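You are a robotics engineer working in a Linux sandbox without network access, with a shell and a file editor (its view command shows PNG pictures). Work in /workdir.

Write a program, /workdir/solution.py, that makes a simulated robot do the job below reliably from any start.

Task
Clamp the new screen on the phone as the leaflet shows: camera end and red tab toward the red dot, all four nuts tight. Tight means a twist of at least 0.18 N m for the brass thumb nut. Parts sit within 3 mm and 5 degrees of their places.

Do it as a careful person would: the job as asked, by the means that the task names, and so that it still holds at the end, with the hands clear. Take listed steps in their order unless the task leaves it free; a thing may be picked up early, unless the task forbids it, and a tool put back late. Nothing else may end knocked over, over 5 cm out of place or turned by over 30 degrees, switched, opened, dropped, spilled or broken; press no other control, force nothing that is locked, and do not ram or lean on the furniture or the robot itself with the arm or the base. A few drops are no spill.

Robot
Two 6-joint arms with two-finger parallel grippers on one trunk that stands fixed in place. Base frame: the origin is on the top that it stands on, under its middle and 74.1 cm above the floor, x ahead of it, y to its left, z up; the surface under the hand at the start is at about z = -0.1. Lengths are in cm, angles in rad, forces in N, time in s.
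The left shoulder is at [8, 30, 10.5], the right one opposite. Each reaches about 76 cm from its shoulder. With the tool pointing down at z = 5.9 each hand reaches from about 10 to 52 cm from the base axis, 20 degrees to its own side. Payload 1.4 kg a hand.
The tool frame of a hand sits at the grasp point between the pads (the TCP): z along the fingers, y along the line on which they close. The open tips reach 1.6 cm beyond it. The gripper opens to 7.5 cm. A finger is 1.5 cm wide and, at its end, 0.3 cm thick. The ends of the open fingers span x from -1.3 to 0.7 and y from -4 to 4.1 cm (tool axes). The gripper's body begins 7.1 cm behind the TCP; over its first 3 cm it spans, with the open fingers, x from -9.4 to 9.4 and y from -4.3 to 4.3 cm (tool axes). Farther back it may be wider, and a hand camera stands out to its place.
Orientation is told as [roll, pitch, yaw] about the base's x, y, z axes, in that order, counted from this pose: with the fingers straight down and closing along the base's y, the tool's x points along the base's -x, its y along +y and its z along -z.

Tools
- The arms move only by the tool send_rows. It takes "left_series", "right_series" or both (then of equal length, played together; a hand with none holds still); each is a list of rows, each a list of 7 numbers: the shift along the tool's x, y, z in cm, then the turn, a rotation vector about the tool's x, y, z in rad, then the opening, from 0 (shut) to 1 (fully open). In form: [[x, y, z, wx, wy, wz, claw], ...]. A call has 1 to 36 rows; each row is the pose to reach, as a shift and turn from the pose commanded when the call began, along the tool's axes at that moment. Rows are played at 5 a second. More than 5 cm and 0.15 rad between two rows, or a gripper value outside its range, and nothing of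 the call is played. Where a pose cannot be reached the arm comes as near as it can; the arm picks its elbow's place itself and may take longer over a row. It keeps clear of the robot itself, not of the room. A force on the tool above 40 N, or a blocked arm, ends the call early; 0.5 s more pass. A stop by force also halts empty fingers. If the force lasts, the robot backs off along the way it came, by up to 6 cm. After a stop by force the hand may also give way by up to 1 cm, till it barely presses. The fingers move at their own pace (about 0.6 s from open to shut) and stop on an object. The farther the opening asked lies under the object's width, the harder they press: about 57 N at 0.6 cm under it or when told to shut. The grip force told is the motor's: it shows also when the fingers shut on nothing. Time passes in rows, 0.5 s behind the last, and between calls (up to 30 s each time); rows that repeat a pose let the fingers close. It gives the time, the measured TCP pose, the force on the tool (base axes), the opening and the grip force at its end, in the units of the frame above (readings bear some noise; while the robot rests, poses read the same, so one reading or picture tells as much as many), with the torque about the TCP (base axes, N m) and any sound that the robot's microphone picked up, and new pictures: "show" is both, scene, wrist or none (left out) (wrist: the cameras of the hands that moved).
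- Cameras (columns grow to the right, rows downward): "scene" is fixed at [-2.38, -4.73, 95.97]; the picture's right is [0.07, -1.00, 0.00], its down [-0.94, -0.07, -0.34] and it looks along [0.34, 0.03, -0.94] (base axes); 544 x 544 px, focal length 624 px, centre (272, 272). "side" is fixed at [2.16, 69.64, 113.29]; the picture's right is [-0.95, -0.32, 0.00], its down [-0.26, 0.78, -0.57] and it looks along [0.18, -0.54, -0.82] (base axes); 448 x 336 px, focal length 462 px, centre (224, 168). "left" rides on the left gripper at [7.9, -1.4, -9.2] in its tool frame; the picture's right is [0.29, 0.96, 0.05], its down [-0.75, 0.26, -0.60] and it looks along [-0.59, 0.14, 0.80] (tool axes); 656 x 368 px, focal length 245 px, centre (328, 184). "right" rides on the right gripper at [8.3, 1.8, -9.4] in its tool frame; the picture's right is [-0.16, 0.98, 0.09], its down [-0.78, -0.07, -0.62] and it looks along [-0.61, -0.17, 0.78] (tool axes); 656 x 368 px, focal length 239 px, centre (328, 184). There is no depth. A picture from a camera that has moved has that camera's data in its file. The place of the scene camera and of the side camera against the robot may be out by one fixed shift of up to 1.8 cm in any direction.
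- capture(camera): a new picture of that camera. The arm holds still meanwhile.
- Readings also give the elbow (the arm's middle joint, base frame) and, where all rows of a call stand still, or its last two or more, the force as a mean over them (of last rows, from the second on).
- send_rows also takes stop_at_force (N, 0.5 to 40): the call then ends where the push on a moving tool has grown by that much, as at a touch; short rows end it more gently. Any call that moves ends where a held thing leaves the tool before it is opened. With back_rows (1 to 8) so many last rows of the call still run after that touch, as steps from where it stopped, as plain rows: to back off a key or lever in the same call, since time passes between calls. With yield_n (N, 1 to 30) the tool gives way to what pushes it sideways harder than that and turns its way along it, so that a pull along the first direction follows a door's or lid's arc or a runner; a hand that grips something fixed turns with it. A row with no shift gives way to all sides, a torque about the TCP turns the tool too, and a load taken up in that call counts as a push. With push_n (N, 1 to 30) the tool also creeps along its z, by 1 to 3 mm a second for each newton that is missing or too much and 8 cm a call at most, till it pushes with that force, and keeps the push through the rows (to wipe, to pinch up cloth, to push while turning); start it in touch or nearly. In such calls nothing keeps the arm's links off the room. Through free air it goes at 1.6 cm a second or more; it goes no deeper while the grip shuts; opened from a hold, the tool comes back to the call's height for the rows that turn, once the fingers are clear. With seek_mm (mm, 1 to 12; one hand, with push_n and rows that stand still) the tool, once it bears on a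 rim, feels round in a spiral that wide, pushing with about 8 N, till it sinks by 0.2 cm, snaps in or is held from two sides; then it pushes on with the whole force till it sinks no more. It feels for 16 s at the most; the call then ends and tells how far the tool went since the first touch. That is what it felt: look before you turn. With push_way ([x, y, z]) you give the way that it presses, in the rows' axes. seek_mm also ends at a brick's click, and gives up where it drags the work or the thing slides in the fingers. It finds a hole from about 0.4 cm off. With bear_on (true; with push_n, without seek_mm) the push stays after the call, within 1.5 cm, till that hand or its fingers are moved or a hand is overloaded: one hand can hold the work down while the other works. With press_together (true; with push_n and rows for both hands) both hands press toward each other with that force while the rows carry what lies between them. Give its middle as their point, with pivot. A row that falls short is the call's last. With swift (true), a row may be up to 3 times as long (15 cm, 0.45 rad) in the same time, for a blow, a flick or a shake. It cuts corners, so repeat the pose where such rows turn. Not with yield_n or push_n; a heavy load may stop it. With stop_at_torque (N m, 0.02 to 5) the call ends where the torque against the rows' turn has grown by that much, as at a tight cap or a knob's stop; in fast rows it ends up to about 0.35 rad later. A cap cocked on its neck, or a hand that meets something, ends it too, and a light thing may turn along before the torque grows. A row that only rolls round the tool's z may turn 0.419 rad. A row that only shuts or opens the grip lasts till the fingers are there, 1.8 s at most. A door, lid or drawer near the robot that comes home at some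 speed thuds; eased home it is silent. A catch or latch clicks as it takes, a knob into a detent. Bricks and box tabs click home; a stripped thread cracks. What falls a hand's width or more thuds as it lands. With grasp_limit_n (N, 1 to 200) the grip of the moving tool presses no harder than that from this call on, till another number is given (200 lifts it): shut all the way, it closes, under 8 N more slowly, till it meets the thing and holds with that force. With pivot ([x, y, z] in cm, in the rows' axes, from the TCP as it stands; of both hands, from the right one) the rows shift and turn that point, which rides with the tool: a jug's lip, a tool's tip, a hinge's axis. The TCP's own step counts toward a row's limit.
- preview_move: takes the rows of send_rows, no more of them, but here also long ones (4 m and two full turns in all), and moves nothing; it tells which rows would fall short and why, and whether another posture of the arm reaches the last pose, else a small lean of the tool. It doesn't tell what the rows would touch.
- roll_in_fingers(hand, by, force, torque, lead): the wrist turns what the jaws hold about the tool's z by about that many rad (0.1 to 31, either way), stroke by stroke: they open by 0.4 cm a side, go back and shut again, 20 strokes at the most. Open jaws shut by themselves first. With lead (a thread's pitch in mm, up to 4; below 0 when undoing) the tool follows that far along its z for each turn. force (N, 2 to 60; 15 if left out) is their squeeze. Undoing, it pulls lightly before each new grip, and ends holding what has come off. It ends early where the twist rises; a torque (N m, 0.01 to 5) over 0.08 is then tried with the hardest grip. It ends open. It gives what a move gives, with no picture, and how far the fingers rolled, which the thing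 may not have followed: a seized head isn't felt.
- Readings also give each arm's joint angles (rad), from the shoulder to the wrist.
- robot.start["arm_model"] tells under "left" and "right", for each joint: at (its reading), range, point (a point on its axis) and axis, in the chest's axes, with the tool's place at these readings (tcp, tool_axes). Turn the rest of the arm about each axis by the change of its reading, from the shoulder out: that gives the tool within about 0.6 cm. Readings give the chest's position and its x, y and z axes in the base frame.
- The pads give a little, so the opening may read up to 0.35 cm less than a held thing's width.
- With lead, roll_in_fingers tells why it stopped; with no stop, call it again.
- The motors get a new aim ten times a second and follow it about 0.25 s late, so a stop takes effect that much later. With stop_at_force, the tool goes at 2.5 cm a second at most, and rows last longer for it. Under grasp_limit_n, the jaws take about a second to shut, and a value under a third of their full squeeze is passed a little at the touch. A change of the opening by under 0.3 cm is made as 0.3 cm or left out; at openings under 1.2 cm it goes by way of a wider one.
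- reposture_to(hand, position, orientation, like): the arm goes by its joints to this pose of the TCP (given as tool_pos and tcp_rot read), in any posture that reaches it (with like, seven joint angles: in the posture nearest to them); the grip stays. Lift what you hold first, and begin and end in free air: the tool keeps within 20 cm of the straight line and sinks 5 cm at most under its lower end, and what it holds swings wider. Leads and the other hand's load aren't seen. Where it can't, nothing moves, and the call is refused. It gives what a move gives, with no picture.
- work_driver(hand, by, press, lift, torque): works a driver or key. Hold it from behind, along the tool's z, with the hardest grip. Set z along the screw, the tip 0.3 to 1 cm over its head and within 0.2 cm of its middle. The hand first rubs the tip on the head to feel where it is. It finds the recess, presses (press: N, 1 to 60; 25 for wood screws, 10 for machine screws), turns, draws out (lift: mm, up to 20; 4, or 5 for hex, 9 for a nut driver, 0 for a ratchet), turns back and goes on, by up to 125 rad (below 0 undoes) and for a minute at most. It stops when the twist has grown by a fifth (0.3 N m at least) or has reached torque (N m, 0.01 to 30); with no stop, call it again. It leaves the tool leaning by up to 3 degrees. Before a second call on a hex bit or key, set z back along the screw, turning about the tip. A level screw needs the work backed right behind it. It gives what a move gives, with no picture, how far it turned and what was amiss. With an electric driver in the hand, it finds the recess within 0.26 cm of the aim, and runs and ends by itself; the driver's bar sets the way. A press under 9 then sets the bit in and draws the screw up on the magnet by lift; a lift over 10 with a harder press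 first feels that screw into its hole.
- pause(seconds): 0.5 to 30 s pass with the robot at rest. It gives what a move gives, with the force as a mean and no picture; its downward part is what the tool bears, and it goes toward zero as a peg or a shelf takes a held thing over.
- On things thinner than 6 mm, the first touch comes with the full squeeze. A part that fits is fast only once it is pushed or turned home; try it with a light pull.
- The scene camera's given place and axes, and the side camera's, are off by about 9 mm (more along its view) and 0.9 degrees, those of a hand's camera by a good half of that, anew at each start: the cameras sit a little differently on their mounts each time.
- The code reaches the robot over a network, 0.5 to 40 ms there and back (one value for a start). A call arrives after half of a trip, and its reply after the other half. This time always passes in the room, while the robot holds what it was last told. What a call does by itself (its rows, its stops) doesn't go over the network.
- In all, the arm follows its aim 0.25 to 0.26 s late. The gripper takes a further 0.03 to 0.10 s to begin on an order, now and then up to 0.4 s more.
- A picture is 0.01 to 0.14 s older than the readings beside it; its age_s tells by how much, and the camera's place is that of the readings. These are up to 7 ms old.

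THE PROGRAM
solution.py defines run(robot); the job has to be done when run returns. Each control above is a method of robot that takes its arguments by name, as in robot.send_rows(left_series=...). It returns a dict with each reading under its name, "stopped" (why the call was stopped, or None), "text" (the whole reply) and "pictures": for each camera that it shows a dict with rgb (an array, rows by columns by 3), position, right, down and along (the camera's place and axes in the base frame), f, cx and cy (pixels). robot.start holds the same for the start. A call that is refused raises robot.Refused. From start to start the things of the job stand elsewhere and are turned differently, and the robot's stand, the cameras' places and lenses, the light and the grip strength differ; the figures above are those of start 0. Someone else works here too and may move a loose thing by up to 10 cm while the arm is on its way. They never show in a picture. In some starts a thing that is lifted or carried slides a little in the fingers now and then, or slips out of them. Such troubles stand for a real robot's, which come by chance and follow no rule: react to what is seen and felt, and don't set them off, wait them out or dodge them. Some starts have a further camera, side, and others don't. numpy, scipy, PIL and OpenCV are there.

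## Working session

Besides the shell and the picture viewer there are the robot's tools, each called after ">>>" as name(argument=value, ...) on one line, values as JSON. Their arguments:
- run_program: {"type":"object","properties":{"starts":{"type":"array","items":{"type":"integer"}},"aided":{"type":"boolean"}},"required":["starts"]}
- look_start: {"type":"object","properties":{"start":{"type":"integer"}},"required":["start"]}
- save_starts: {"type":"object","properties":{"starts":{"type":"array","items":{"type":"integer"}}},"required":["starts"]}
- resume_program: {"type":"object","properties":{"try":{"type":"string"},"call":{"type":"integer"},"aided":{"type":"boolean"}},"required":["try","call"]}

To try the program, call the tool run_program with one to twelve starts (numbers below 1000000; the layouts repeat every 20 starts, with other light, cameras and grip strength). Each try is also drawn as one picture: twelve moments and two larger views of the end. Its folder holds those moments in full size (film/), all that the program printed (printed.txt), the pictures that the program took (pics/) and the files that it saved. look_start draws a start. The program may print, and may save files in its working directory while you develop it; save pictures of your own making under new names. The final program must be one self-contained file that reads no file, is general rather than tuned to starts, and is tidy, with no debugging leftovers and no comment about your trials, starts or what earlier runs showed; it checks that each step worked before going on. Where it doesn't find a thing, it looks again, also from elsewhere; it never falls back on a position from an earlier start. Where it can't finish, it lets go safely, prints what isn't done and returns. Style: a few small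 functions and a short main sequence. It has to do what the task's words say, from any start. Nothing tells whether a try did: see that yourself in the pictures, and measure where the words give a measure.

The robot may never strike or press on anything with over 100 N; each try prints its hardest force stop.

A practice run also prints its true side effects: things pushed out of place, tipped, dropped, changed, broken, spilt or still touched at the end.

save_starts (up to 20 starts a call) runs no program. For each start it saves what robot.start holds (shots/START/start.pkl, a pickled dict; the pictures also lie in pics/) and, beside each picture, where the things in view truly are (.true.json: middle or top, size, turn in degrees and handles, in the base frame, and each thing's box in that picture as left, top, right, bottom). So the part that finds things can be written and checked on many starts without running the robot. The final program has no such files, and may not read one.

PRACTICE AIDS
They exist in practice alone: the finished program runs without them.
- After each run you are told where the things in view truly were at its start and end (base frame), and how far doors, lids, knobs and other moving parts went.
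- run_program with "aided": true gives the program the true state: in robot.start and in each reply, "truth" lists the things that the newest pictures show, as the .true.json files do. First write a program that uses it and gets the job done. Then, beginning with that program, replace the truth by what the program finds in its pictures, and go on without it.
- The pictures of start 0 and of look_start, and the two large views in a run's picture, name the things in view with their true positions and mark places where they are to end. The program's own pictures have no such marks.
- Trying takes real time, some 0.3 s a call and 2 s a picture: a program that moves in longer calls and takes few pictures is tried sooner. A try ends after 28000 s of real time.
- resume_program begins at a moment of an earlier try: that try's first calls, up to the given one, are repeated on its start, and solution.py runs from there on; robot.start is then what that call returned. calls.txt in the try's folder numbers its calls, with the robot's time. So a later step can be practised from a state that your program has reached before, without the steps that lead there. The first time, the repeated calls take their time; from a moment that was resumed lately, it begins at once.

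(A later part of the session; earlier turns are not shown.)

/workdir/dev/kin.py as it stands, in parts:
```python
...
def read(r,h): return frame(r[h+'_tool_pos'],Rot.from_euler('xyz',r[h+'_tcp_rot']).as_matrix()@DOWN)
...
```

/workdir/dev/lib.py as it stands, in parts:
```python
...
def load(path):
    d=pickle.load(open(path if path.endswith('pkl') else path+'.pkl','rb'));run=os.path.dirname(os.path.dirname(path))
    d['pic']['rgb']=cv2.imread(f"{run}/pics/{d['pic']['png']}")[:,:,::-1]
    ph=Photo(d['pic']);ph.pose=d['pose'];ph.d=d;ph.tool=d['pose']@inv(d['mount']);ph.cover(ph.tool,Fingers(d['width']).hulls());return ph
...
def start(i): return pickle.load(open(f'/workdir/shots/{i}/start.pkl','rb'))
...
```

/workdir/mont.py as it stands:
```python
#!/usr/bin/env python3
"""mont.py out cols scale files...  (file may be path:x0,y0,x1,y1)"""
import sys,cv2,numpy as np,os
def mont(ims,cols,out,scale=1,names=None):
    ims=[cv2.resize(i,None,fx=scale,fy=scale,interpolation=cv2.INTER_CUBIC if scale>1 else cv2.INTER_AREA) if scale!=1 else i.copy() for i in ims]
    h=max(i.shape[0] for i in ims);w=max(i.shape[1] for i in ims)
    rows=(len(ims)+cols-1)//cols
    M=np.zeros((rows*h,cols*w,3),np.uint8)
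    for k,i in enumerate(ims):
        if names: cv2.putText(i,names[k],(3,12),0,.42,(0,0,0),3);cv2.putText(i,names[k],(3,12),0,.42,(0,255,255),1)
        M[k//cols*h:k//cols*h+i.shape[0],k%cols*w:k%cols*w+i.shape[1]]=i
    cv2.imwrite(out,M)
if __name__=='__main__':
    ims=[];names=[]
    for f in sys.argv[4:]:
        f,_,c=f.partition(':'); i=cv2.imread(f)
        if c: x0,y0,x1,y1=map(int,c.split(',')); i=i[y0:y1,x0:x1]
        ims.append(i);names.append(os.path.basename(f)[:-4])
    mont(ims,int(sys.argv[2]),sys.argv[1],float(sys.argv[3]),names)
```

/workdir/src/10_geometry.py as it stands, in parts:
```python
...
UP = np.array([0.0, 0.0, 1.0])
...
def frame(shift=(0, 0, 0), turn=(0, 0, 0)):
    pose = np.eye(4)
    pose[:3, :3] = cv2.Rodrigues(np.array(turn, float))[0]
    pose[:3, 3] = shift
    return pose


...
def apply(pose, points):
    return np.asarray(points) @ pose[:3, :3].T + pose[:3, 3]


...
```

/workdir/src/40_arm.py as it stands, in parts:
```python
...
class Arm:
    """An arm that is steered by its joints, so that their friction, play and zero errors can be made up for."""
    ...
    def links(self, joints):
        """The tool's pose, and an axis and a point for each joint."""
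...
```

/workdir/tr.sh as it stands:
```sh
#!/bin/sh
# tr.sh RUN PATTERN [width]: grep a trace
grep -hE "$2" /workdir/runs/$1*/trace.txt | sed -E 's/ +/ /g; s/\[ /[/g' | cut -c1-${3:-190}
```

```bash
cd /workdir && ./tr.sh 035_start70 '=====|PLAN|see |SEATED|TROUBLE|laid|detour|THREAD' 200 | sed -n '30,140p'
```

```text
[120 179s] see pad 0.968 106 [0.97] [-0.51 -0.8 -0.05 -0.02 0.54 2.55] [([40.4, 14.9, 0.5], -98.0, 0)]
[137 198s] SEATED pad 0.919 119 [-0.86 0.2 0.82] 0.002 [([25.1, -4.5, 3.6], -103.0, 0)]
[137 198s] ===== bring sleeve
[174 198s] PLAN sleeve 0.124 right 0 ([13.2, -0.3], 31, -0.2) ([27.6, -11.0], 29, 1.4) (5.029, 4.623, 0)
[174 198s] detour -1.131 1.5 [array([33.88, 27.42, 10.71])]
[177 210s] see sleeve 0.921 85 [0.92, 0.54] [-0.38 2.04 2.62 5.73 -2.03 0. ] [([13.7, -0.3, 1.3], -3.0, 0)]
[179 212s] see sleeve 0.885 83 [0.88, 0.5] [-0.7 0.41 0.61 1.29 -4.03 0. ] [([13.7, -0.3, 1.3], -3.0, 0)]
[215 252s] SEATED sleeve 0.934 63 [0.2 0.2 -2.33] 0.006 [([28.6, -10.9, 2.8], 29.0, 0)]
[215 252s] ===== bring sleeve
[243 259s] PLAN sleeve 13.894 right -0.55 ([14.5, -33.0], 9, -0.1) ([25.0, -36.0], 20, -0.1) None
[245 278s] see sleeve 0.928 81 [0.93, 0.33] [-11.25 -1.5 1.83 -4.67 6.81 -0. ] [([15.4, -32.7, 1.3], 5.0, 0)]
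[245 278s] TROUBLE the sleeve needs another grip 
[246 281s] ===== bring sleeve
[247 281s] PLAN sleeve 0.303 right 0 ([27.5, -25.0], 22, 0.2) ([18.2, -8.7], 25, 1.5) (5.029, -4.623, 0)
[249 284s] see sleeve 0.971 87 [0.97, 0.5] [-5.99 1.69 -0.41 1.12 0.28 -0. ] [([28.2, -24.9, 1.3], 56.0, 0)]
[251 286s] see sleeve 0.956 86 [0.96, 0.5] [-1.32 0.43 0.45 -2.75 3.69 0. ] [([28.2, -24.9, 1.3], 56.0, 0)]
[281 319s] SEATED sleeve 0.67 49 [-0.17 0.34 -0.54] 0.006 [([19.1, -8.6, 2.8], 175.0, 0)]
[281 319s] ===== bring sleeve
[282 319s] PLAN sleeve 0.614 right 0 ([36.0, -33.9], 30, -0.7) ([20.8, 1.7], 35, -1.4) (-5.029, -4.623, 0)
[285 331s] see sleeve 0.971 87 [0.97, 0.57] [-2.75 -4.73 -1.09 -6.42 -2.9 0. ] [([36.9, -33.6, 1.3], 31.0, 0)]
[287 333s] see sleeve 0.923 85 [0.92, 0.5] [-0.99 -0.31 -0.65 -7.05 -0.87 0. ] [([36.9, -33.6, 1.3], 31.0, 0)]
[328 378s] SEATED sleeve 0.888 62 [0.04 -0.01 1.16] 0.001 [([21.6, 1.7, 2.8], 54.0, 0)]
[328 378s] ===== bring sleeve
[348 383s] PLAN sleeve 15.42 right -0.4 ([14.5, -33.0], 9, -0.4) ([31.0, -36.0], 26, -0.2) None
[350 402s] see sleeve 0.909 79 [0.91, 0.31] [-9.08 -5.03 -0.57 -7.07 4.65 -0. ] [([15.4, -32.7, 1.3], 5.0, 0)]
[350 402s] TROUBLE the sleeve needs another grip 
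[351 404s] ===== bring sleeve
[378 404s] PLAN sleeve 25.669 right -0.65 ([13.5, -32.7], 8, -0.0) ([34.0, -30.0], 28, 1.2) None
[380 424s] see sleeve 0.906 81 [0.91, 0.3] [-1.21 -0.39 1.16 1.98 12.35 0. ] [([15.4, -32.7, 1.3], 5.0, 0)]
[382 426s] see sleeve 0.902 79 [0.9, 0.32] [0.3 0.07 2.26 -8.32 7.17 0. ] [([15.4, -32.7, 1.3], 5.0, 0)]
[397 445s] laid 0.99
[399 448s] ===== bring sleeve
[400 448s] PLAN sleeve 0.329 right 0 ([33.9, -30.3], 28, 0.0) ([30.3, -0.7], 38, -1.5) (-5.029, 4.623, 0)
[402 452s] see sleeve 0.971 87 [0.97, 0.47] [2.85 -0.13 -9.93 -6.24 -1.02 0. ] [([35.5, -29.9, 1.3], 92.0, 0)]
[404 455s] see sleeve 0.956 86 [0.96, 0.46] [-1.04 -0.36 -1.76 -3.97 4.09 0. ] [([35.5, -29.9, 1.3], 92.0, 0)]
[445 499s] SEATED sleeve 0.851 59 [-0.46 0.31 0.62] 0.003 [([31.1, -0.5, 2.8], 33.0, 0)]
[445 499s] ===== bring plate
[446 499s] PLAN plate 0.767 right 0 ([38.4, -11.9], 37, 0.8) ([24.2, -4.7], 31, 0.4) (0, 0, 2.6)
[452 508s] see plate 0.911 198 [0.91] [-4.14 0.74 1.82 1.35 4.57 9.94] [([39.2, -11.8, 1.7], -104.0, 0)]
[454 510s] see plate 0.922 207 [0.92] [-0.21 1.18 0.32 0.86 2.1 1.24] [([39.2, -11.8, 1.7], -104.0, 0)]
[471 528s] SEATED plate 0.877 209 [-0.3 -0.73 0.13] 0.004 [([25.0, -4.5, 5.9], -104.0, 0)]
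[471 528s] ===== bring nut
[517 528s] PLAN nut 2.058 right 0 ([6.5, -9.0], 21, -1.2) ([27.7, -11.0], 29, 1.8) (5.029, 4.623, 3.56)
[519 533s] see nut 0.885 64 [0.88, 0.42, 0.47] [-1.38 1.75 2.58 0.4 -0.99 0. ] [([7.2, -9.1, 0.7], -58.0, 0)]
[521 535s] see nut 0.933 66 [0.93, 0.43, 0.5] [-1.39 -0.78 0.32 -1.41 3.02 0. ] [([7.2, -9.1, 0.7], -58.0, 0)]
[550 572s] THREAD -2.28 -0.608 2.42
[553 575s] SEATED nut 0.825 61 [-0.13 -1.08 7.1 ] 0.011 [([28.5, -10.9, 6.5], -145.0, 0)]
[553 575s] ===== bring nut
[610 575s] PLAN nut 1.884 right 0 ([2.2, -15.9], 15, -1.0) ([20.7, 1.6], 35, 1.8) (-5.029, -4.623, 3.56)
[612 582s] see nut 0.915 66 [0.92, 0.42, 0.47] [0.03 4.05 1.76 0.75 0.87 0. ] [([2.9, -15.9, 0.7], -145.0, 0)]
[614 584s] see nut 0.906 65 [0.91, 0.35, 0.45] [-1.38 -0.72 0.34 4.11 3.44 0. ] [([2.9, -15.9, 0.7], -145.0, 0)]
[626 596s] detour -0.25 1.5 [array([17.89, -4.65, 10.89])]
[643 623s] THREAD -2.324 4.721 2.42
[645 632s] TROUBLE the nut does not go in 
[645 632s] detour -0.25 1.5 [array([18.02, -4.71, 10.9 ])]
[652 644s] laid -0.012
[654 647s] detour -0.25 1.5 [array([24.95, -9.38, 10.9 ])]
[655 652s] ===== bring nut
[656 652s] PLAN nut 1.446 left 0 ([37.3, 2.3], 42, -0.1) ([30.2, -0.3], 39, 1.8) (-5.029, 4.623, 3.56)
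[658 658s] see nut 0.864 62 [0.86, 0.39, 0.44] [-1.54 -2.24 2.59 2.17 -1.74 0. ] [([38.1, 2.4, 0.7], 4.0, 0)]
[660 660s] see nut 0.914 66 [0.91, 0.32, 0.48] [0.23 0.67 -1.27 0.8 1.7 -0. ] [([38.1, 2.4, 0.7], 4.0, 0)]
[683 690s] THREAD -0.404 -0.431 2.54
[686 692s] SEATED nut 0.822 59 [0.91 0.66 6.14] 0.017 [([31.0, -0.6, 6.5], -112.0, 0)]
[686 692s] ===== bring nut
[739 692s] PLAN nut 1.84 right 0 ([2.1, -16.4], 14, -0.7) ([18.3, -8.5], 25, 1.8) (5.029, -4.623, 3.56)
[741 704s] detour -0.25 0.97 [array([25.03, -9.46, 10.88])]
[743 709s] see nut 0.942 65 [0.94, 0.45, 0.45] [0.22 2.01 3.15 1.07 -0.93 0. ] [([2.7, -16.3, 0.7], -159.0, 0)]
[745 711s] see nut 0.889 61 [0.89, 0.51, 0.48] [-5.47 -2.99 -1.12 0.05 3.11 -0. ] [([2.7, -16.3, 0.7], -159.0, 0)]
[746 714s] TROUBLE the right arm was stopped (stopped in row 10 (right hand): the force on the tool passed its limit at 44 N (the readings are from after the stop) (hand on the robot's body); the comm
[750 714s] detour -0.25 1.24 [array([24.88, -9.33, 10.88])]
[751 723s] ===== bring nut
[770 723s] PLAN nut 1.577 right 0 ([17.9, -36.9], 14, -0.7) ([18.3, -8.5], 25, 1.8) (5.029, -4.623, 3.56)
[772 727s] see nut 0.872 65 [0.87, 0.48, 0.53] [-4.58 -5.44 1.18 0.43 -1.8 0. ] [([18.7, -36.6, 0.7], 7.0, 0)]
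[774 729s] see nut 0.942 67 [0.94, 0.47, 0.58] [-0.41 -0.75 -0.64 -0.38 -0.31 0. ] [([18.7, -36.6, 0.7], 7.0, 0)]
[785 740s] detour -0.25 1.5 [array([33.1 , -22.96, 10.88])]
[796 763s] THREAD -0.828 5.397 2.42
[798 773s] TROUBLE the nut does not go in 
[798 773s] detour -0.25 1.5 [array([33.14, -23.11, 10.9 ])]
[806 787s] laid 0.138
[809 793s] ===== bring nut
[828 793s] PLAN nut 2.079 right 0 ([18.0, -37.1], 14, -0.6) ([20.8, 1.7], 35, 1.2) (-5.029, -4.623, 3.56)
[830 797s] see nut 0.871 65 [0.87, 0.49, 0.56] [-4.84 -5.43 0.94 -1.2 -3.19 0. ] [([18.9, -37.0, 0.7], 0.0, 0)]
[832 799s] see nut 0.942 67 [0.94, 0.43, 0.53] [-0.26 -0.6 -0.67 0.54 1.37 0. ] [([18.9, -37.0, 0.7], 0.0, 0)]
[844 811s] detour -0.25 1.5 [array([32.83, -22. , 10.9 ])]
[858 835s] THREAD -1.71 -0.632 2.42
[861 837s] SEATED nut 0.8 59 [-0.01 0.05 6.66] 0.004 [([21.5, 1.7, 6.5], 14.0, 0)]
[861 837s] ===== bring nut
[920 837s] PLAN nut 4.47 right 0 ([1.9, -16.4], 14, -0.7) ([18.2, -8.5], 25, 1.2) (5.029, -4.623, 3.56)
[922 844s] see nut 0.822 60 [0.82, 0.42, 0.45] [-0.4 1.72 2.7 0.65 -1.38 -0. ] [([2.7, -16.3, 0.7], -159.0, 0)]
[924 846s] see nut 0.924 66 [0.92, 0.49, 0.55] [-5.51 -2.87 -0.44 -0.17 0.42 0. ] [([2.7, -16.3, 0.7], -159.0, 0)]
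[925 849s] TROUBLE the right arm was stopped (stopped in row 9 (right hand): the force on the tool passed its limit at 44 N (the readings are from after the stop) (hand on the robot's body); the comma
[929 849s] detour -0.25 1.179 [array([24.76, -9.21, 10.87])]
[930 858s] ===== bring nut
[1004 858s] PLAN nut 6.126 right 0 ([1.8, -17.0], 14, -0.7) ([18.2, -8.5], 25, 1.2) (5.029, -4.623, 3.56)
[1004 858s] detour -0.25 1.45 [array([24.73, -9.18, 10.87])]
[1006 866s] see nut 0.938 62 [0.94, 0.51, 0.54] [5.68 2.8 0.66 -1.26 -2.91 -0. ] [([2.7, -16.3, 0.7], -159.0, 0)]
[1008 868s] see nut 0.938 61 [0.94, 0.46, 0.62] [-5.75 -3.74 -1.48 -1.76 0.31 0. ] [([2.7, -16.3, 0.7], -159.0, 0)]
[1009 871s] TROUBLE the right arm was stopped (stopped in row 10 (right hand): the force on the tool passed its limit at 43 N (the readings are from after the stop) (hand on the robot's body); the com
[1013 871s] detour -0.25 1.445 [array([24.65, -9.12, 10.87])]
[1014 880s] ===== bring nut
[1094 880s] PLAN nut 8.132 right 0 ([1.9, -17.0], 14, -0.7) ([18.2, -8.5], 25, 1.2) (5.029, -4.623, 3.56)
[1094 880s] detour -0.25 1.5 [array([24.75, -9.2 , 10.87])]
[1096 888s] see nut 0.934 61 [0.93, 0.5, 0.55] [5.85 3.54 1.29 0.7 -2.12 0. ] [([2.7, -16.3, 0.7], -159.0, 0)]
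[1098 890s] see nut 0.966 62 [0.97, 0.46, 0.59] [-6.08 -3.5 -1.43 -1.43 0.47 0. ] [([2.7, -16.3, 0.7], -159.0, 0)]
[1099 893s] TROUBLE the right arm was stopped (stopped in row 10 (right hand): the force on the tool passed its limit at 43 N (the readings are from after the stop) (hand on the robot's body); the com
[1103 893s] detour -0.25 1.388 [array([24.58, -9.05, 10.87])]
[1104 902s] ===== bring nut
[1185 902s] PLAN nut 10.142 right 0 ([1.9, -17.0], 14, -0.7) ([18.2, -8.5], 25, 1.2) (5.029, -4.623, 3.56)
[1185 902s] detour -0.25 1.5 [array([24.76, -9.21, 10.87])]
[1187 910s] see nut 0.877 58 [0.88, 0.45, 0.47] [5.71 3.09 1.8 -1.5 -2.79 -0. ] [([2.7, -16.3, 0.7], -159.0, 0)]
[1189 912s] see nut 0.931 60 [0.93, 0.48, 0.62] [-5.41 -2.91 -1.8 -0.86 1.21 0. ] [([2.7, -16.3, 0.7], -159.0, 0)]
```

```bash
cd /workdir && awk -F'[][ ]' '$2>=147 && $2<=169' runs/035_start69/trace.txt | cut -c1-190; ./tr.sh 035_start69 '=====|PLAN|see |SEATED|TROUBLE|laid|sink|DIP' 200 | awk -F'[][ ]' '$2>=260 && $2<=420'
```

```text
[147 163s]   held 0.912 115 [-0.19 -0.12 -0.28 -2.58  1.5  -0.3 ] 5.873 [([24.4, -2.9, 2.5], -169.0, 1)]
[148 168s]   mv r [26.39 12.9   6.07] lag [  5 -24   2 -12 -13 -18] F [3.2, 7.7, 1.5] w 6.23 11.8 
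[149 168s]   held 0.84 106 [ 0.28  0.02  0.03 -1.81 -0.08 -0.26] 5.873 [([26.2, 13.6, 4.6], -79.0, 1)]
[149 168s]   base 0.772 181
[149 168s] survey miss [-0.35 -0.03 -0.14 -4.65 -4.86 -4.42]
[149 168s]   off [  4.82   1.71  19.18  -9.61 -15.94 -18.29]
[150 169s]   mv r [26.32 13.12  5.08] lag [ 10 -45  21 -26 -17 -18] F [4.1, 9.3, 1.6] w 6.23 11.6 
[151 169s]   held 0.763 98 [-0.31 -0.02  0.02  0.27 -2.17 -0.48] 5.873 [([26.3, 13.8, 3.6], -79.0, 1)]
[151 169s]   base 0.724 191
[151 169s] survey miss [ 0.18 -0.61  0.25  1.97 -0.89  1.09]
[151 169s]   off [  2.57   2.24   8.79   4.66 -13.58  -9.96]
[151 169s]     trim [  0.    -0.04  -0.    -2.22 -19.58  -8.61]
[152 170s]   mv r [26.3  13.08  5.01] lag [ 10 -45  17 -25 -31 -20] F [4.1, 7.9, 0.4] w 6.23 12.1 
[152 170s]     trim [  0.    -1.49   0.    -4.71 -17.08  -3.74]
[153 171s]   mv r [26.28 13.06  5.  ] lag [ 10 -44  16 -28 -37 -20] F [3.2, 3.8, -0.3] w 6.23 11.6 
[153 171s]     trim [  0.    -1.78   0.    -5.44 -16.14  -3.7 ]
[154 172s]   mv r [26.27 13.06  5.  ] lag [ 10 -44  16 -29 -37 -19] F [2.6, 3.3, 0.0] w 6.23 11.5 
[154 172s]     trim [  0.    -1.78   0.    -5.66 -15.66  -2.5 ]
[155 173s]   mv r [26.27 13.06  5.  ] lag [ 10 -44  16 -29 -37 -19] F [2.8, 2.6, -0.3] w 6.23 11.9 
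[155 173s]     trim [ -0.    -1.78   0.    -5.66 -15.6   -2.5 ]
[156 174s]   mv r [26.27 13.06  5.  ] lag [ 10 -44  16 -29 -37 -19] F [3.2, 2.2, -0.2] w 6.23 11.8 
[156 174s]     trim [  0.    -1.78   0.    -5.66 -15.6   -2.5 ]
[157 175s]   mv r [26.27 13.06  5.  ] lag [ 10 -44  16 -29 -37 -19] F [2.5, 3.2, -0.5] w 6.23 11.9 
[157 175s]     trim [ -0.    -1.78   0.    -5.66 -15.6   -2.5 ]
[158 176s]   mv r [26.27 13.06  5.  ] lag [ 10 -44  16 -29 -37 -19] F [3.1, 3.1, 0.7] w 6.23 11.5 
[158 176s]     trim [  0.    -1.78   0.    -5.66 -15.6   -2.5 ]
[159 176s]   mv r [26.27 13.06  5.  ] lag [ 10 -44  16 -29 -37 -19] F [3.1, 3.1, 0.5] w 6.23 11.8 
[160 178s]   mv r [26.22 13.08  4.97] lag [ 10  24   9 -23 -36 -18] F [-0.1, -2.4, 0.9] w 6.23 11.2 
[160 178s]   DIP [  2.66   0.9   -1.02   0.31 -11.98  -2.18]
[161 179s]   mv r [26.3  13.02  4.61] lag [ -6 -21  23 -36 -28 -19] F [2.1, 5.5, 3.4] w 6.23 11.9 
[162 180s]   mv r [26.31 13.03  4.62] lag [ -4 -10  18 -23 -22 -19] F [3.5, 6.8, 5.1] w 6.23 11.9 
[163 180s]   mv r [26.24 13.12  4.64] lag [  7  29 -18  16  12 -20] F [-2.6, -5.1, -0.9] w 6.23 12.0 
[164 181s]   mv r [26.24 13.15  4.65] lag [  7  44 -28  25  14 -20] F [-2.1, -6.9, 0.0] w 6.23 12.3 
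[165 182s]   mv r [26.23 13.15  4.64] lag [  7  45 -24  26  16 -21] F [-2.5, -6.1, 0.4] w 6.23 11.8 
[165 182s]   sink 0.547 0.97
[166 184s]   mv r [26.17 12.87  4.12] lag [ 7  2 -7 -1 10 -5] F [-1.5, -4.5, -2.1] w 7.22 0.0 
[167 185s]   mv r [26.34 12.92  8.45] lag [  3  27 -16  19   1   1] F [-4.3, -8.4, -3.3] w 7.22 0.0 
[168 185s]   base 0.784 276
[168 185s] survey miss [ 0.27  1.06  0.17 -1.94  3.96 -0.16]
[168 185s] SEATED screen 0.772 109 [2.87 1.36 4.1 ] 0.055 [([26.1, 13.7, 3.2], -78.0, 4)]
[168 185s] TROUBLE the screen does not lie in its seat 
[169 190s]   mv r [ 30.56 -34.8   11.71] lag [-5 -2 -9 11  5  7] F [-2.2, 0.6, -1.9] w 7.22 0.1 
[169 190s] ===== bring screen
[260 313s] laid 0.797
[262 315s] ===== bring screen
[263 315s] PLAN screen 5.642 left 0 ([24.9, -2.8], 38, 1.1) ([26.1, 13.6], 26, -0.7) (0, 0, 1.3)
[265 318s] see screen 0.979 140 [0.98] [0.95 0.73 -2.61 -8.89 4.48 8.91] [([24.9, -2.3, -0.1], 6.0, 0)]
[267 320s] see screen 0.979 140 [0.98] [-0.45 -0.57 -0.33 -3.25 0.82 -2.08] [([24.9, -2.3, -0.1], 6.0, 0)]
[280 336s] DIP [-1.34 -0.52 -3.22 -12.93 16.01 -3.6 ]
[281 337s] sink -0.065 0.968
[284 340s] SEATED screen 0.846 130 [-1.08 0.12 -6.63] 0.022 [([25.9, 14.0, 2.0], -78.0, 0)]
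[284 340s] ===== bring pad
[285 340s] PLAN pad 4.425 left 0 ([33.4, 42.3], 30, -2.0) ([26.3, 13.5], 26, -0.7) (0, 0, 1.55)
[287 344s] see pad 0.923 149 [0.92] [-4.31 2.03 -4.79 0.59 21.68 -1.59] [([33.4, 43.1, 0.3], -90.0, 0)]
[289 346s] see pad 0.984 152 [0.98] [0.22 0.14 -0.11 -5.03 1.04 1.71] [([33.4, 43.1, 0.3], -90.0, 0)]
[302 362s] DIP [-0.3 -1.5 -3.18 -18.48 3.64 -4.67]
[302 362s] sink 0.035 0.353
[305 365s] SEATED pad 0.654 127 [-1.03 -0.94 -6.34] 0.021 [([25.9, 14.0, 2.7], -78.0, 0)]
[305 365s] ===== bring sleeve
[306 365s] PLAN sleeve 1.478 left 0 ([43.6, 3.0], 46, -1.3) ([22.6, 7.3], 28, -1.6) (5.029, -4.623, 0)
[308 369s] see sleeve 0.743 73 [0.74, 0.38] [1.85 3.49 2.56 2.74 -0.74 0. ] [([43.5, 3.3, 1.2], 138.0, 0)]
[310 371s] see sleeve 0.773 77 [0.77, 0.41] [0.14 -0.28 0.97 1.36 -0.83 -0. ] [([43.5, 3.3, 1.2], 138.0, 0)]
[328 391s] DIP [-1.17 -1.21 -6.68 -21.26 4.94 2.89]
[333 396s] sink -0.23 2.848
[336 398s] SEATED sleeve 0.944 63 [-0.25 -0.31 -0.71] 0.008 [([22.2, 7.8, 2.6], 104.0, 0)]
[336 398s] ===== bring sleeve
[375 398s] PLAN sleeve 0.461 left 0 ([14.1, -9.8], 41, 0.2) ([30.0, 19.6], 26, 1.4) (-5.029, 4.623, 0)
[377 404s] see sleeve 0.769 78 [0.77, 0.54] [4.97 0.78 5.21 -6.38 -0.88 -0. ] [([14.3, -9.5, 1.2], 15.0, 0)]
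[379 406s] see sleeve 0.755 77 [0.75, 0.59] [-1.51 -0.81 2.7 -4.61 1.03 -0. ] [([14.3, -9.5, 1.2], 15.0, 0)]
[401 432s] DIP [-0.45 0.44 -3.45 6.07 4.01 -16.31]
[406 437s] sink 1.165 2.836
[417 450s] SEATED sleeve 0.935 63 [0.26 0.25 -0.98] 0.005 [([29.6, 20.2, 2.6], 123.0, 0)]
[417 450s] ===== bring sleeve
[418 450s] PLAN sleeve 0.82 right 0 ([32.4, -14.9], 30, -0.1) ([32.1, 9.2], 47, -2.0) (5.029, 4.623, 0)
```

```bash
cd /workdir && awk -F'[][ ]' '($2>=739 && $2<=750) || ($2>=610 && $2<=624)' runs/035_start70/trace.txt | cut -c1-200; ls runs/035_start70/dbg | grep -E '074|061'
```

```text
[610 575s]   direct 1.884 8.884
[610 575s] PLAN nut 1.884 right 0 ([2.2, -15.9], 15, -1.0) ([20.7, 1.6], 35, 1.8) (-5.029, -4.623, 3.56)
[611 582s]   mv r [  2.23 -16.     5.89] lag [  7  12  11 -21   3 -12] F [1.0, -0.2, 1.8] w 4.02 0.1 
[612 582s]   see nut 0.915 66 [0.92, 0.42, 0.47] [0.03 4.05 1.76 0.75 0.87 0.  ] [([2.9, -15.9, 0.7], -145.0, 0)]
[613 584s]   mv r [  1.99 -15.48   3.97] lag [  9   9  12 -17   7   9] F [2.0, -0.3, 2.6] w 4.02 0.1 
[614 584s]   see nut 0.906 65 [0.91, 0.35, 0.45] [-1.38 -0.72  0.34  4.11  3.44  0.  ] [([2.9, -15.9, 0.7], -145.0, 0)]
[615 586s]   mv r [  1.93 -15.83   2.69] lag [  9   9  14 -22 -12  11] F [1.5, 1.8, 1.4] w 4.02 0.1 
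[616 587s]   mv r [  1.87 -15.78   2.26] lag [  6  12  15 -24 -14  12] F [1.8, 1.7, 0.9] w 4.02 0.0 
[617 588s]   mv r [  1.87 -15.68   1.85] lag [ -9  12  16 -23 -16  10] F [-0.1, 0.5, 2.2] w 4.02 0.1 
[618 589s]   mv r [  1.74 -15.64   1.58] lag [-10  16  20 -26  -9   8] F [-0.5, 0.9, 6.6] w 4.29 0.2 
[619 590s]   mv r [  1.74 -15.73   1.61] lag [ -7  23  33 -45  19 -11] F [-1.5, 2.0, 9.9] w 4.29 0.2 
[620 591s]   mv r [  1.71 -15.71   1.61] lag [  7  28  34 -43  29 -14] F [0.2, 1.0, 12.7] w 4.29 0.0 
[620 591s]   bench -0.096 0.113
[622 592s]   mv r [  2.02 -15.66   1.81] lag [ -5  -5 -15  21  18 -13] F [-1.8, 0.9, -2.1] w 4.29 0.1 
[623 593s]   mv r [  1.97 -15.69   1.82] lag [ -5  16 -11  20 -10  -7] F [-1.1, -2.0, -1.9] w 4.29 0.0 
[623 593s]   down [ 1.12 -0.51  1.02  3.34  3.3   5.09]
[624 594s]   mv r [  2.04 -15.9    1.72] lag [  3   7 -10   5  -7  -4] F [-1.1, -2.0, -0.8] w 2.5 22.4 
[739 692s]   direct 1.84 8.84
[739 692s] PLAN nut 1.84 right 0 ([2.1, -16.4], 14, -0.7) ([18.3, -8.5], 25, 1.8) (5.029, -4.623, 3.56)
[740 702s]   mv l [21.6  44.87 11.67] lag [-13  13 -20  -3  -5  26] F [-0.9, -2.3, -2.3] w 4.13 0.0 
[741 704s]   mv l [20.81 48.59 11.78] lag [ -8   7 -16   7  -6  10] F [-2.3, -3.3, -3.2] w 4.13 0.1 
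[741 704s]   detour -0.25 0.97 [array([25.03, -9.46, 10.88])]
[742 709s]   mv r [  2.32 -17.74   6.96] lag [   6   19   41 -105    5   22] F [2.2, 1.4, 16.7] w 4.29 0.0 
[743 709s]   see nut 0.942 65 [0.94, 0.45, 0.45] [ 0.22  2.01  3.15  1.07 -0.93  0.  ] [([2.7, -16.3, 0.7], -159.0, 0)]
[744 711s]   mv r [  2.36 -18.17   6.76] lag [   8   35  101 -208   -2   22] F [0.9, 5.0, 32.8] w 4.29 0.4 
[745 711s]   see nut 0.889 61 [0.89, 0.51, 0.48] [-5.47 -2.99 -1.12  0.05  3.11 -0.  ] [([2.7, -16.3, 0.7], -159.0, 0)]
[746 714s]   mv r [  2.2  -17.45   6.85] lag [0 0 0 0 0 0] F [1.5, 0.4, 6.9] w 4.29 0.0 [('stopped', "stopped in row 10 (right hand): the force on the tool passed its limit at 44 N (the readings are f
[746 714s] TROUBLE the right arm was stopped (stopped in row 10 (right hand): the force on the tool passed its limit at 44 N (the readings are from after the stop) (hand on the robot's body); the comm
[750 714s]   detour -0.25 1.24 [array([24.88, -9.33, 10.88])]
0074_l.jpg
0074_l.pkl
0612_r.jpg
0612_r.pkl
0614_r.jpg
0614_r.pkl
0743_r.jpg
0743_r.pkl
0745_r.jpg
0745_r.pkl
```

```bash
cd /workdir && ls runs/035_start70/film; grep -E 'survey \[|calibrated' runs/035_start70/trace.txt | cut -c1-220; sed -n '735,748p' runs/035_start70/calls.txt | cut -c1-200; ./mont.py v/a.png 2 1 runs/035_start70/dbg/0745_r.jpg start0/pics/000_side.png start0/pics/000_scene.png runs/035_start70/film/$(ls runs/035_start70/film | sed -n 10p)
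```

```text
00_0s.png
01_56s.png
02_109s.png
03_199s.png
04_336s.png
05_405s.png
06_528s.png
07_686s.png
08_836s.png
09_880s.png
10_946s.png
11_1037s.png
[6 6s] calibrated 0.861 [-2.87 -2.71 -0.02  8.96  0.24 -8.53]
[13 19s] calibrated 0.927 [ 11.53  -2.11 -19.17  -5.06  -3.03   2.55]
[20 36s] survey [  6.02  -0.01  18.01  21.91  42.98  38.03 -26.36   6.71  16.8   32.47 -32.72 -14.94] [24.36 -4.61  1.22 -1.82] 1.053 [ 2.2   1.1  -0.27] [([25.0, -4.6, 3.0], -104.0, 0)]
735 694.4 s preview_move
736 694.4 s preview_move
737 694.4 s preview_move
738 694.5 s preview_move
739 694.5 s preview_move
740 702.3 s send_rows
741 703.8 s send_rows
742 708.6 s send_rows
743 708.6 s capture
744 711.2 s send_rows
745 711.2 s capture
746 713.8 s send_rows
747 715.3 s pause
748 716.0 s reposture_to
```

View /workdir/runs/035_start70/film.png

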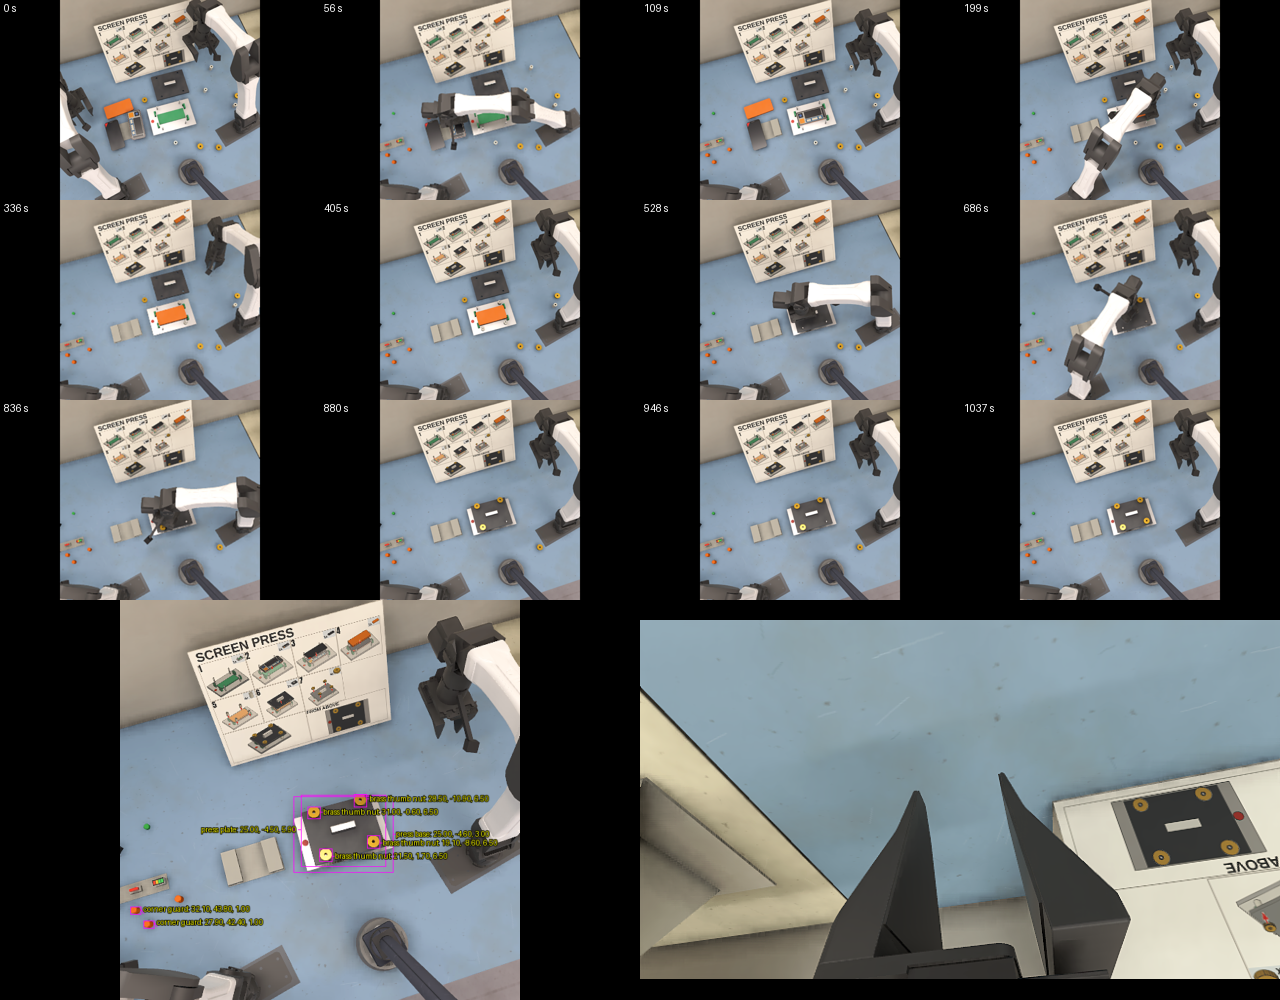

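```bash
cd /workdir && cat > dev/contact.py <<'EOF'
exec(open('/workdir/dev/lib.py').read())
class R: start=start(10)
arm=Arm(R,'right')
print(arm.points, arm.axes)
for n in sys.argv[1:]:
    d=pickle.load(open('runs/'+n+'.pkl','rb'))
    arm.offset=d['offset'];arm.mount=d['mount']
    pose,axes,pts=arm.links(d['joints']+d['offset'])
    b=np.arctan2(*(pts[2]-pts[0])[1::-1]) if 0 else (d['joints']+d['offset'])[0]*arm.axes[0,2]
    A=inv(frame([*arm.points[0,:2],0],b*UP))
    print(n,'tcp',apply(A,pose[:3,3]),'cam',apply(A,(pose@arm.mount)[:3,3]),'mount',arm.mount[:3,3],'\n joints',apply(A,pts).round(1).tolist())
EOF
python3 dev/contact.py 035_start70/dbg/0612_r 035_start70/dbg/0614_r 035_start70/dbg/0621_r 035_start70/dbg/0743_r 035_start70/dbg/0745_r 035_start70/dbg/0774_r  035_start70/dbg/0382_r; ./mont.py v/a.png 2 2 shots/10/pics/000_side.png shots/3/pics/000_side.png runs/035_start70/film/01_56s.png runs/035_start70/film/03_199s.png 2>&1 | tail -1; python3 -c "
import cv2;print(cv2.imread('/workdir/runs/035_start70/film/01_56s.png').shape, cv2.imread('/workdir/v/a.png').shape)"
```

```text
[[  6.   -30.     6.41]
 [  8.   -29.97  10.5 ]
 [ 19.59 -29.84  34.22]
 [ 44.75 -29.55  36.  ]
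 [ 48.56 -29.51  28.52]
 [ 44.55 -29.52  25.07]] [[ 0.     0.     1.   ]
 [-0.012  1.     0.   ]
 [-0.012  1.     0.   ]
 [-0.012  1.     0.   ]
 [-1.    -0.012  0.019]
 [-0.019  0.01  -1.   ]]
035_start70/dbg/0612_r tcp [14.118  3.32   5.896] cam [10.013 10.612 15.456] mount [ 8.262  1.768 -9.489] 
 joints [[0.0, 0.0, 6.4], [2.0, 0.0, 10.5], [-7.3, 0.0, 35.2], [17.3, -0.0, 29.9], [21.2, -0.0, 22.4], [17.2, 0.0, 18.9]]
035_start70/dbg/0614_r tcp [14.726  3.228  3.969] cam [10.531 10.587 13.438] mount [ 8.262  1.768 -9.489] 
 joints [[0.0, 0.0, 6.4], [2.0, 0.0, 10.5], [-6.4, 0.0, 35.5], [17.7, -0.0, 28.0], [21.6, -0.0, 20.6], [17.7, -0.0, 17.1]]
035_start70/dbg/0621_r tcp [14.523  3.466  1.613] cam [10.385 10.726 11.183] mount [ 8.262  1.768 -9.489] 
 joints [[0.0, -0.0, 6.4], [2.0, 0.0, 10.5], [-5.6, 0.0, 35.8], [17.5, -0.0, 25.6], [21.4, -0.0, 18.2], [17.5, 0.0, 14.7]]
035_start70/dbg/0743_r tcp [12.623  2.178  6.964] cam [ 6.785  7.627 16.845] mount [ 8.262  1.768 -9.489] 
 joints [[0.0, 0.0, 6.4], [2.0, 0.0, 10.5], [-6.9, 0.0, 35.4], [17.9, -0.0, 30.7], [21.4, -0.0, 23.1], [17.3, 0.0, 19.8]]
035_start70/dbg/0745_r tcp [12.219  2.016  6.757] cam [ 6.838  7.814 16.699] mount [ 8.262  1.768 -9.489] 
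 joints [[0.0, -0.0, 6.4], [2.0, 0.0, 10.5], [-6.5, 0.0, 35.5], [18.2, -0.0, 30.4], [21.4, -0.0, 22.6], [17.2, -0.0, 19.5]]
035_start70/dbg/0774_r tcp [13.114  2.034  4.117] cam [ 6.488  7.45  13.508] mount [ 8.262  1.768 -9.489] 
 joints [[0.0, 0.0, 6.4], [2.0, 0.0, 10.5], [-7.6, 0.0, 35.1], [16.7, -0.0, 28.2], [20.7, -0.0, 20.9], [16.8, -0.0, 17.3]]
035_start70/dbg/0382_r tcp [10.235  0.159  4.921] cam [ 9.455  1.953 17.475] mount [ 8.262  1.768 -9.489] 
 joints [[0.0, 0.0, 6.4], [2.0, 0.0, 10.5], [7.9, 0.0, 36.2], [28.3, -0.0, 21.3], [27.0, -0.0, 13.1], [21.7, 0.0, 12.7]]
(400, 640, 3) (1600, 2560, 3)
```

```bash
cd /workdir && ./mont.py v/a.png 2 1 runs/035_start70/dbg/0745_r.jpg runs/035_start70/dbg/0774_r.jpg; python3 -c "
import cv2,numpy as np
a=cv2.imread('v/a.png');a=cv2.resize(a,None,fx=.5,fy=.5,interpolation=cv2.INTER_AREA)
b=cv2.resize(cv2.imread('runs/035_start70/film/01_56s.png')[:,120:520],None,fx=1.64,fy=1.64,interpolation=cv2.INTER_CUBIC)
c=cv2.resize(cv2.imread('shots/10/pics/000_scene.png'),(656,656),interpolation=cv2.INTER_CUBIC)
cv2.imwrite('v/a.png',np.vstack([a[:,:1312],np.hstack([b[:656,:656],c])]))"; awk -F'[][ ]' '($2>=1185 && $2<=1400)' runs/035_start70/trace.txt | grep -E 'mv r|PLAN' | cut -c1-130 | head -40
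```

```text
[1185 902s] PLAN nut 10.142 right 0 ([1.9, -17.0], 14, -0.7) ([18.2, -8.5], 25, 1.2) (5.029, -4.623, 3.56)
[1186 910s]   mv r [  2.28 -18.32   6.9 ] lag [  8  23  33 -95  -2  18] F [0.3, 0.6, 14.4] w 4.29 0.2 [('stops so far', '4, the ha
[1188 912s]   mv r [  2.31 -18.78   6.69] lag [   8   48   90 -217  -16   27] F [2.2, 1.3, 34.1] w 4.29 0.8 [('stops so far', '4, 
[1190 915s]   mv r [  2.16 -18.06   6.78] lag [0 0 0 0 0 0] F [0.2, 0.0, 8.6] w 4.29 0.1 [('stopped', "stopped in row 9 (right han
[1195 924s]   mv r [ 30.23 -35.01  11.76] lag [ -5  10 -20  11 -14  -3] F [-3.1, 0.0, -0.8] w 4.29 0.1 [('stops so far', '5, the h
[1272 924s] PLAN nut 12.13 right 0 ([1.9, -17.0], 14, -0.7) ([18.2, -8.5], 25, 1.2) (5.029, -4.623, 3.56)
[1273 932s]   mv r [  2.31 -18.29   6.88] lag [  9  19  34 -96  -2  22] F [0.2, 0.3, 14.9] w 4.29 0.1 [('stops so far', '5, the ha
[1275 934s]   mv r [  2.36 -18.78   6.7 ] lag [  11   50   89 -217  -20   33] F [1.6, 2.7, 32.5] w 4.33 1.1 [('stops so far', '5, 
[1277 937s]   mv r [  2.18 -18.05   6.79] lag [0 0 0 0 0 0] F [0.6, -0.6, 7.2] w 4.29 0.0 [('stopped', "stopped in row 10 (right h
[1282 946s]   mv r [ 30.39 -35.    11.68] lag [ -8   8 -20  17 -14   5] F [-2.3, -0.1, -1.1] w 4.29 0.0 [('stops so far', '6, the 
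[1365 946s] PLAN nut 13.905 right -0.4 ([1.9, -17.0], 14, -1.1) ([31.0, -21.0], 27, 0.4) None
[1366 960s]   mv r [  3.36 -15.88   5.91] lag [  6  16   5 -19   3  12] F [0.0, 0.2, 1.3] w 4.29 0.0 [('stops so far', '6, the har
[1368 962s]   mv r [  2.74 -15.35   4.22] lag [ 16  12  11 -16 -15  19] F [0.5, 0.0, 3.1] w 4.29 0.0 [('stops so far', '6, the har
[1370 964s]   mv r [  1.75 -16.11   3.06] lag [ 13 -21  14 -17 -16  13] F [2.9, 3.2, 0.0] w 4.29 0.0 [('stops so far', '6, the har
[1371 965s]   mv r [  1.73 -16.27   2.63] lag [ -8  19   8 -15 -17 -13] F [-1.1, 0.6, 2.0] w 4.29 0.1 [('stops so far', '6, the ha
[1372 966s]   mv r [  1.74 -16.21   2.26] lag [-10  23   7 -17 -17 -16] F [-1.3, 0.5, 0.9] w 4.29 0.1 [('stops so far', '6, the ha
[1373 967s]   mv r [  1.77 -16.15   1.87] lag [-10  14  14 -22 -16 -17] F [-1.3, 0.1, 2.4] w 4.29 0.0 [('stops so far', '6, the ha
[1374 968s]   mv r [  1.74 -16.18   1.8 ] lag [ -5  14  23 -40 -10 -14] F [-0.2, 1.9, 6.0] w 4.29 0.0 [('stops so far', '6, the ha
[1375 968s]   mv r [  1.7  -16.17   1.83] lag [  9  15  34 -48  17  12] F [3.3, 4.4, 10.1] w 4.29 0.2 [('stops so far', '6, the ha
[1377 970s]   mv r [  1.91 -16.16   2.04] lag [ 10 -17 -12  19  10  12] F [2.0, 0.1, -1.5] w 4.29 0.0 [('stops so far', '6, the ha
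[1378 971s]   mv r [  1.85 -16.23   2.04] lag [  9  16 -13  19 -18   7] F [1.3, -2.5, 0.4] w 4.29 0.0 [('stops so far', '6, the ha
[1379 972s]   mv r [  1.82 -16.3    1.99] lag [ 6  7 -8  8 -8  8] F [1.4, -2.2, 0.2] w 2.42 22.0 [('stops so far', '6, the hardest
[1380 974s]   mv r [  2.4  -15.63   4.61] lag [ -5 -19 -22  32  13 -11] F [-1.3, 0.2, -3.3] w 2.42 22.3 [('stops so far', '6, the 
[1382 979s]   mv r [ 30.85 -20.56   3.18] lag [-12  17   1  -4  -2  -7] F [0.6, -0.1, 1.5] w 2.42 22.7 [('stops so far', '6, the h
[1383 980s]   mv r [ 31.01 -20.7    2.76] lag [-13  25   0  -1  17 -19] F [-1.9, 0.1, 1.3] w 2.42 22.3 [('stops so far', '6, the h
[1384 981s]   mv r [ 31.28 -20.79   2.3 ] lag [-10  27   0  -2  20 -15] F [-1.1, 0.2, 2.5] w 2.42 22.0 [('stops so far', '6, the h
[1385 982s]   mv r [ 31.05 -20.91   1.8 ] lag [ 6 25  5 -9 19 13] F [0.6, -0.3, 2.3] w 2.42 21.9 [('stops so far', '6, the hardest
[1386 983s]   mv r [ 31.02 -20.95   1.84] lag [  6  31  14 -29 -13  15] F [1.1, -1.1, 4.5] w 2.42 22.2 [('stops so far', '6, the h
[1387 984s]   mv r [ 31.   -20.97   1.85] lag [  6  36  18 -42 -17  18] F [0.5, -1.1, 6.3] w 2.42 22.5 [('stops so far', '6, the h
[1388 985s]   mv r [ 31.06 -20.89   1.55] lag [ 7 10  7  1 -6  7] F [3.4, 1.6, 5.2] w 3.98 0.0 [('stops so far', '6, the hardest a
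[1389 987s]   mv r [ 30.95 -21.14   5.04] lag [  5 -21 -27  26  -2   2] F [0.2, 0.8, -2.4] w 4.02 0.0 [('stops so far', '6, the ha
[1390 987s] PLAN nut 1.506 right 0 ([30.8, -21.2], 26, 0.1) ([18.2, -8.5], 25, 1.2) (5.029, -4.623, 3.56)
[1391 990s]   mv r [ 30.69 -21.29   6.18] lag [ -8  15  11 -20 -12  17] F [0.5, 0.0, 2.3] w 4.02 0.1 [('stops so far', '6, the har
[1393 993s]   mv r [ 31.09 -20.89   3.83] lag [-10  18   8 -13  -8  17] F [-0.3, 0.0, 1.5] w 4.02 0.1 [('stops so far', '6, the ha
[1395 994s]   mv r [ 30.9  -20.96   2.3 ] lag [-11  21   3  -9  14  12] F [-0.8, 0.2, 1.0] w 4.02 0.0 [('stops so far', '6, the ha
[1396 995s]   mv r [ 30.92 -21.06   1.92] lag [-13  21   9 -14  11 -15] F [0.0, 0.5, 1.8] w 4.02 0.0 [('stops so far', '6, the har
[1397 996s]   mv r [ 31.09 -21.07   1.58] lag [-13  21  12 -15 -12 -14] F [-0.8, 0.5, 2.1] w 4.02 0.2 [('stops so far', '6, the ha
[1398 997s]   mv r [ 30.93 -21.14   1.23] lag [-13  25  10 -17 -14 -14] F [-0.7, 1.6, 3.1] w 4.02 0.1 [('stops so far', '6, the ha
[1399 998s]   mv r [ 30.88 -21.15   1.21] lag [-13  34  14 -34 -15 -14] F [-1.7, -0.2, 6.0] w 4.02 0.1 [('stops so far', '6, the h
[1400 999s]   mv r [ 30.86 -21.14   1.22] lag [-13  44  19 -42 -16 -14] F [-2.7, 1.0, 9.7] w 4.02 0.1 [('stops so far', '6, the ha
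```

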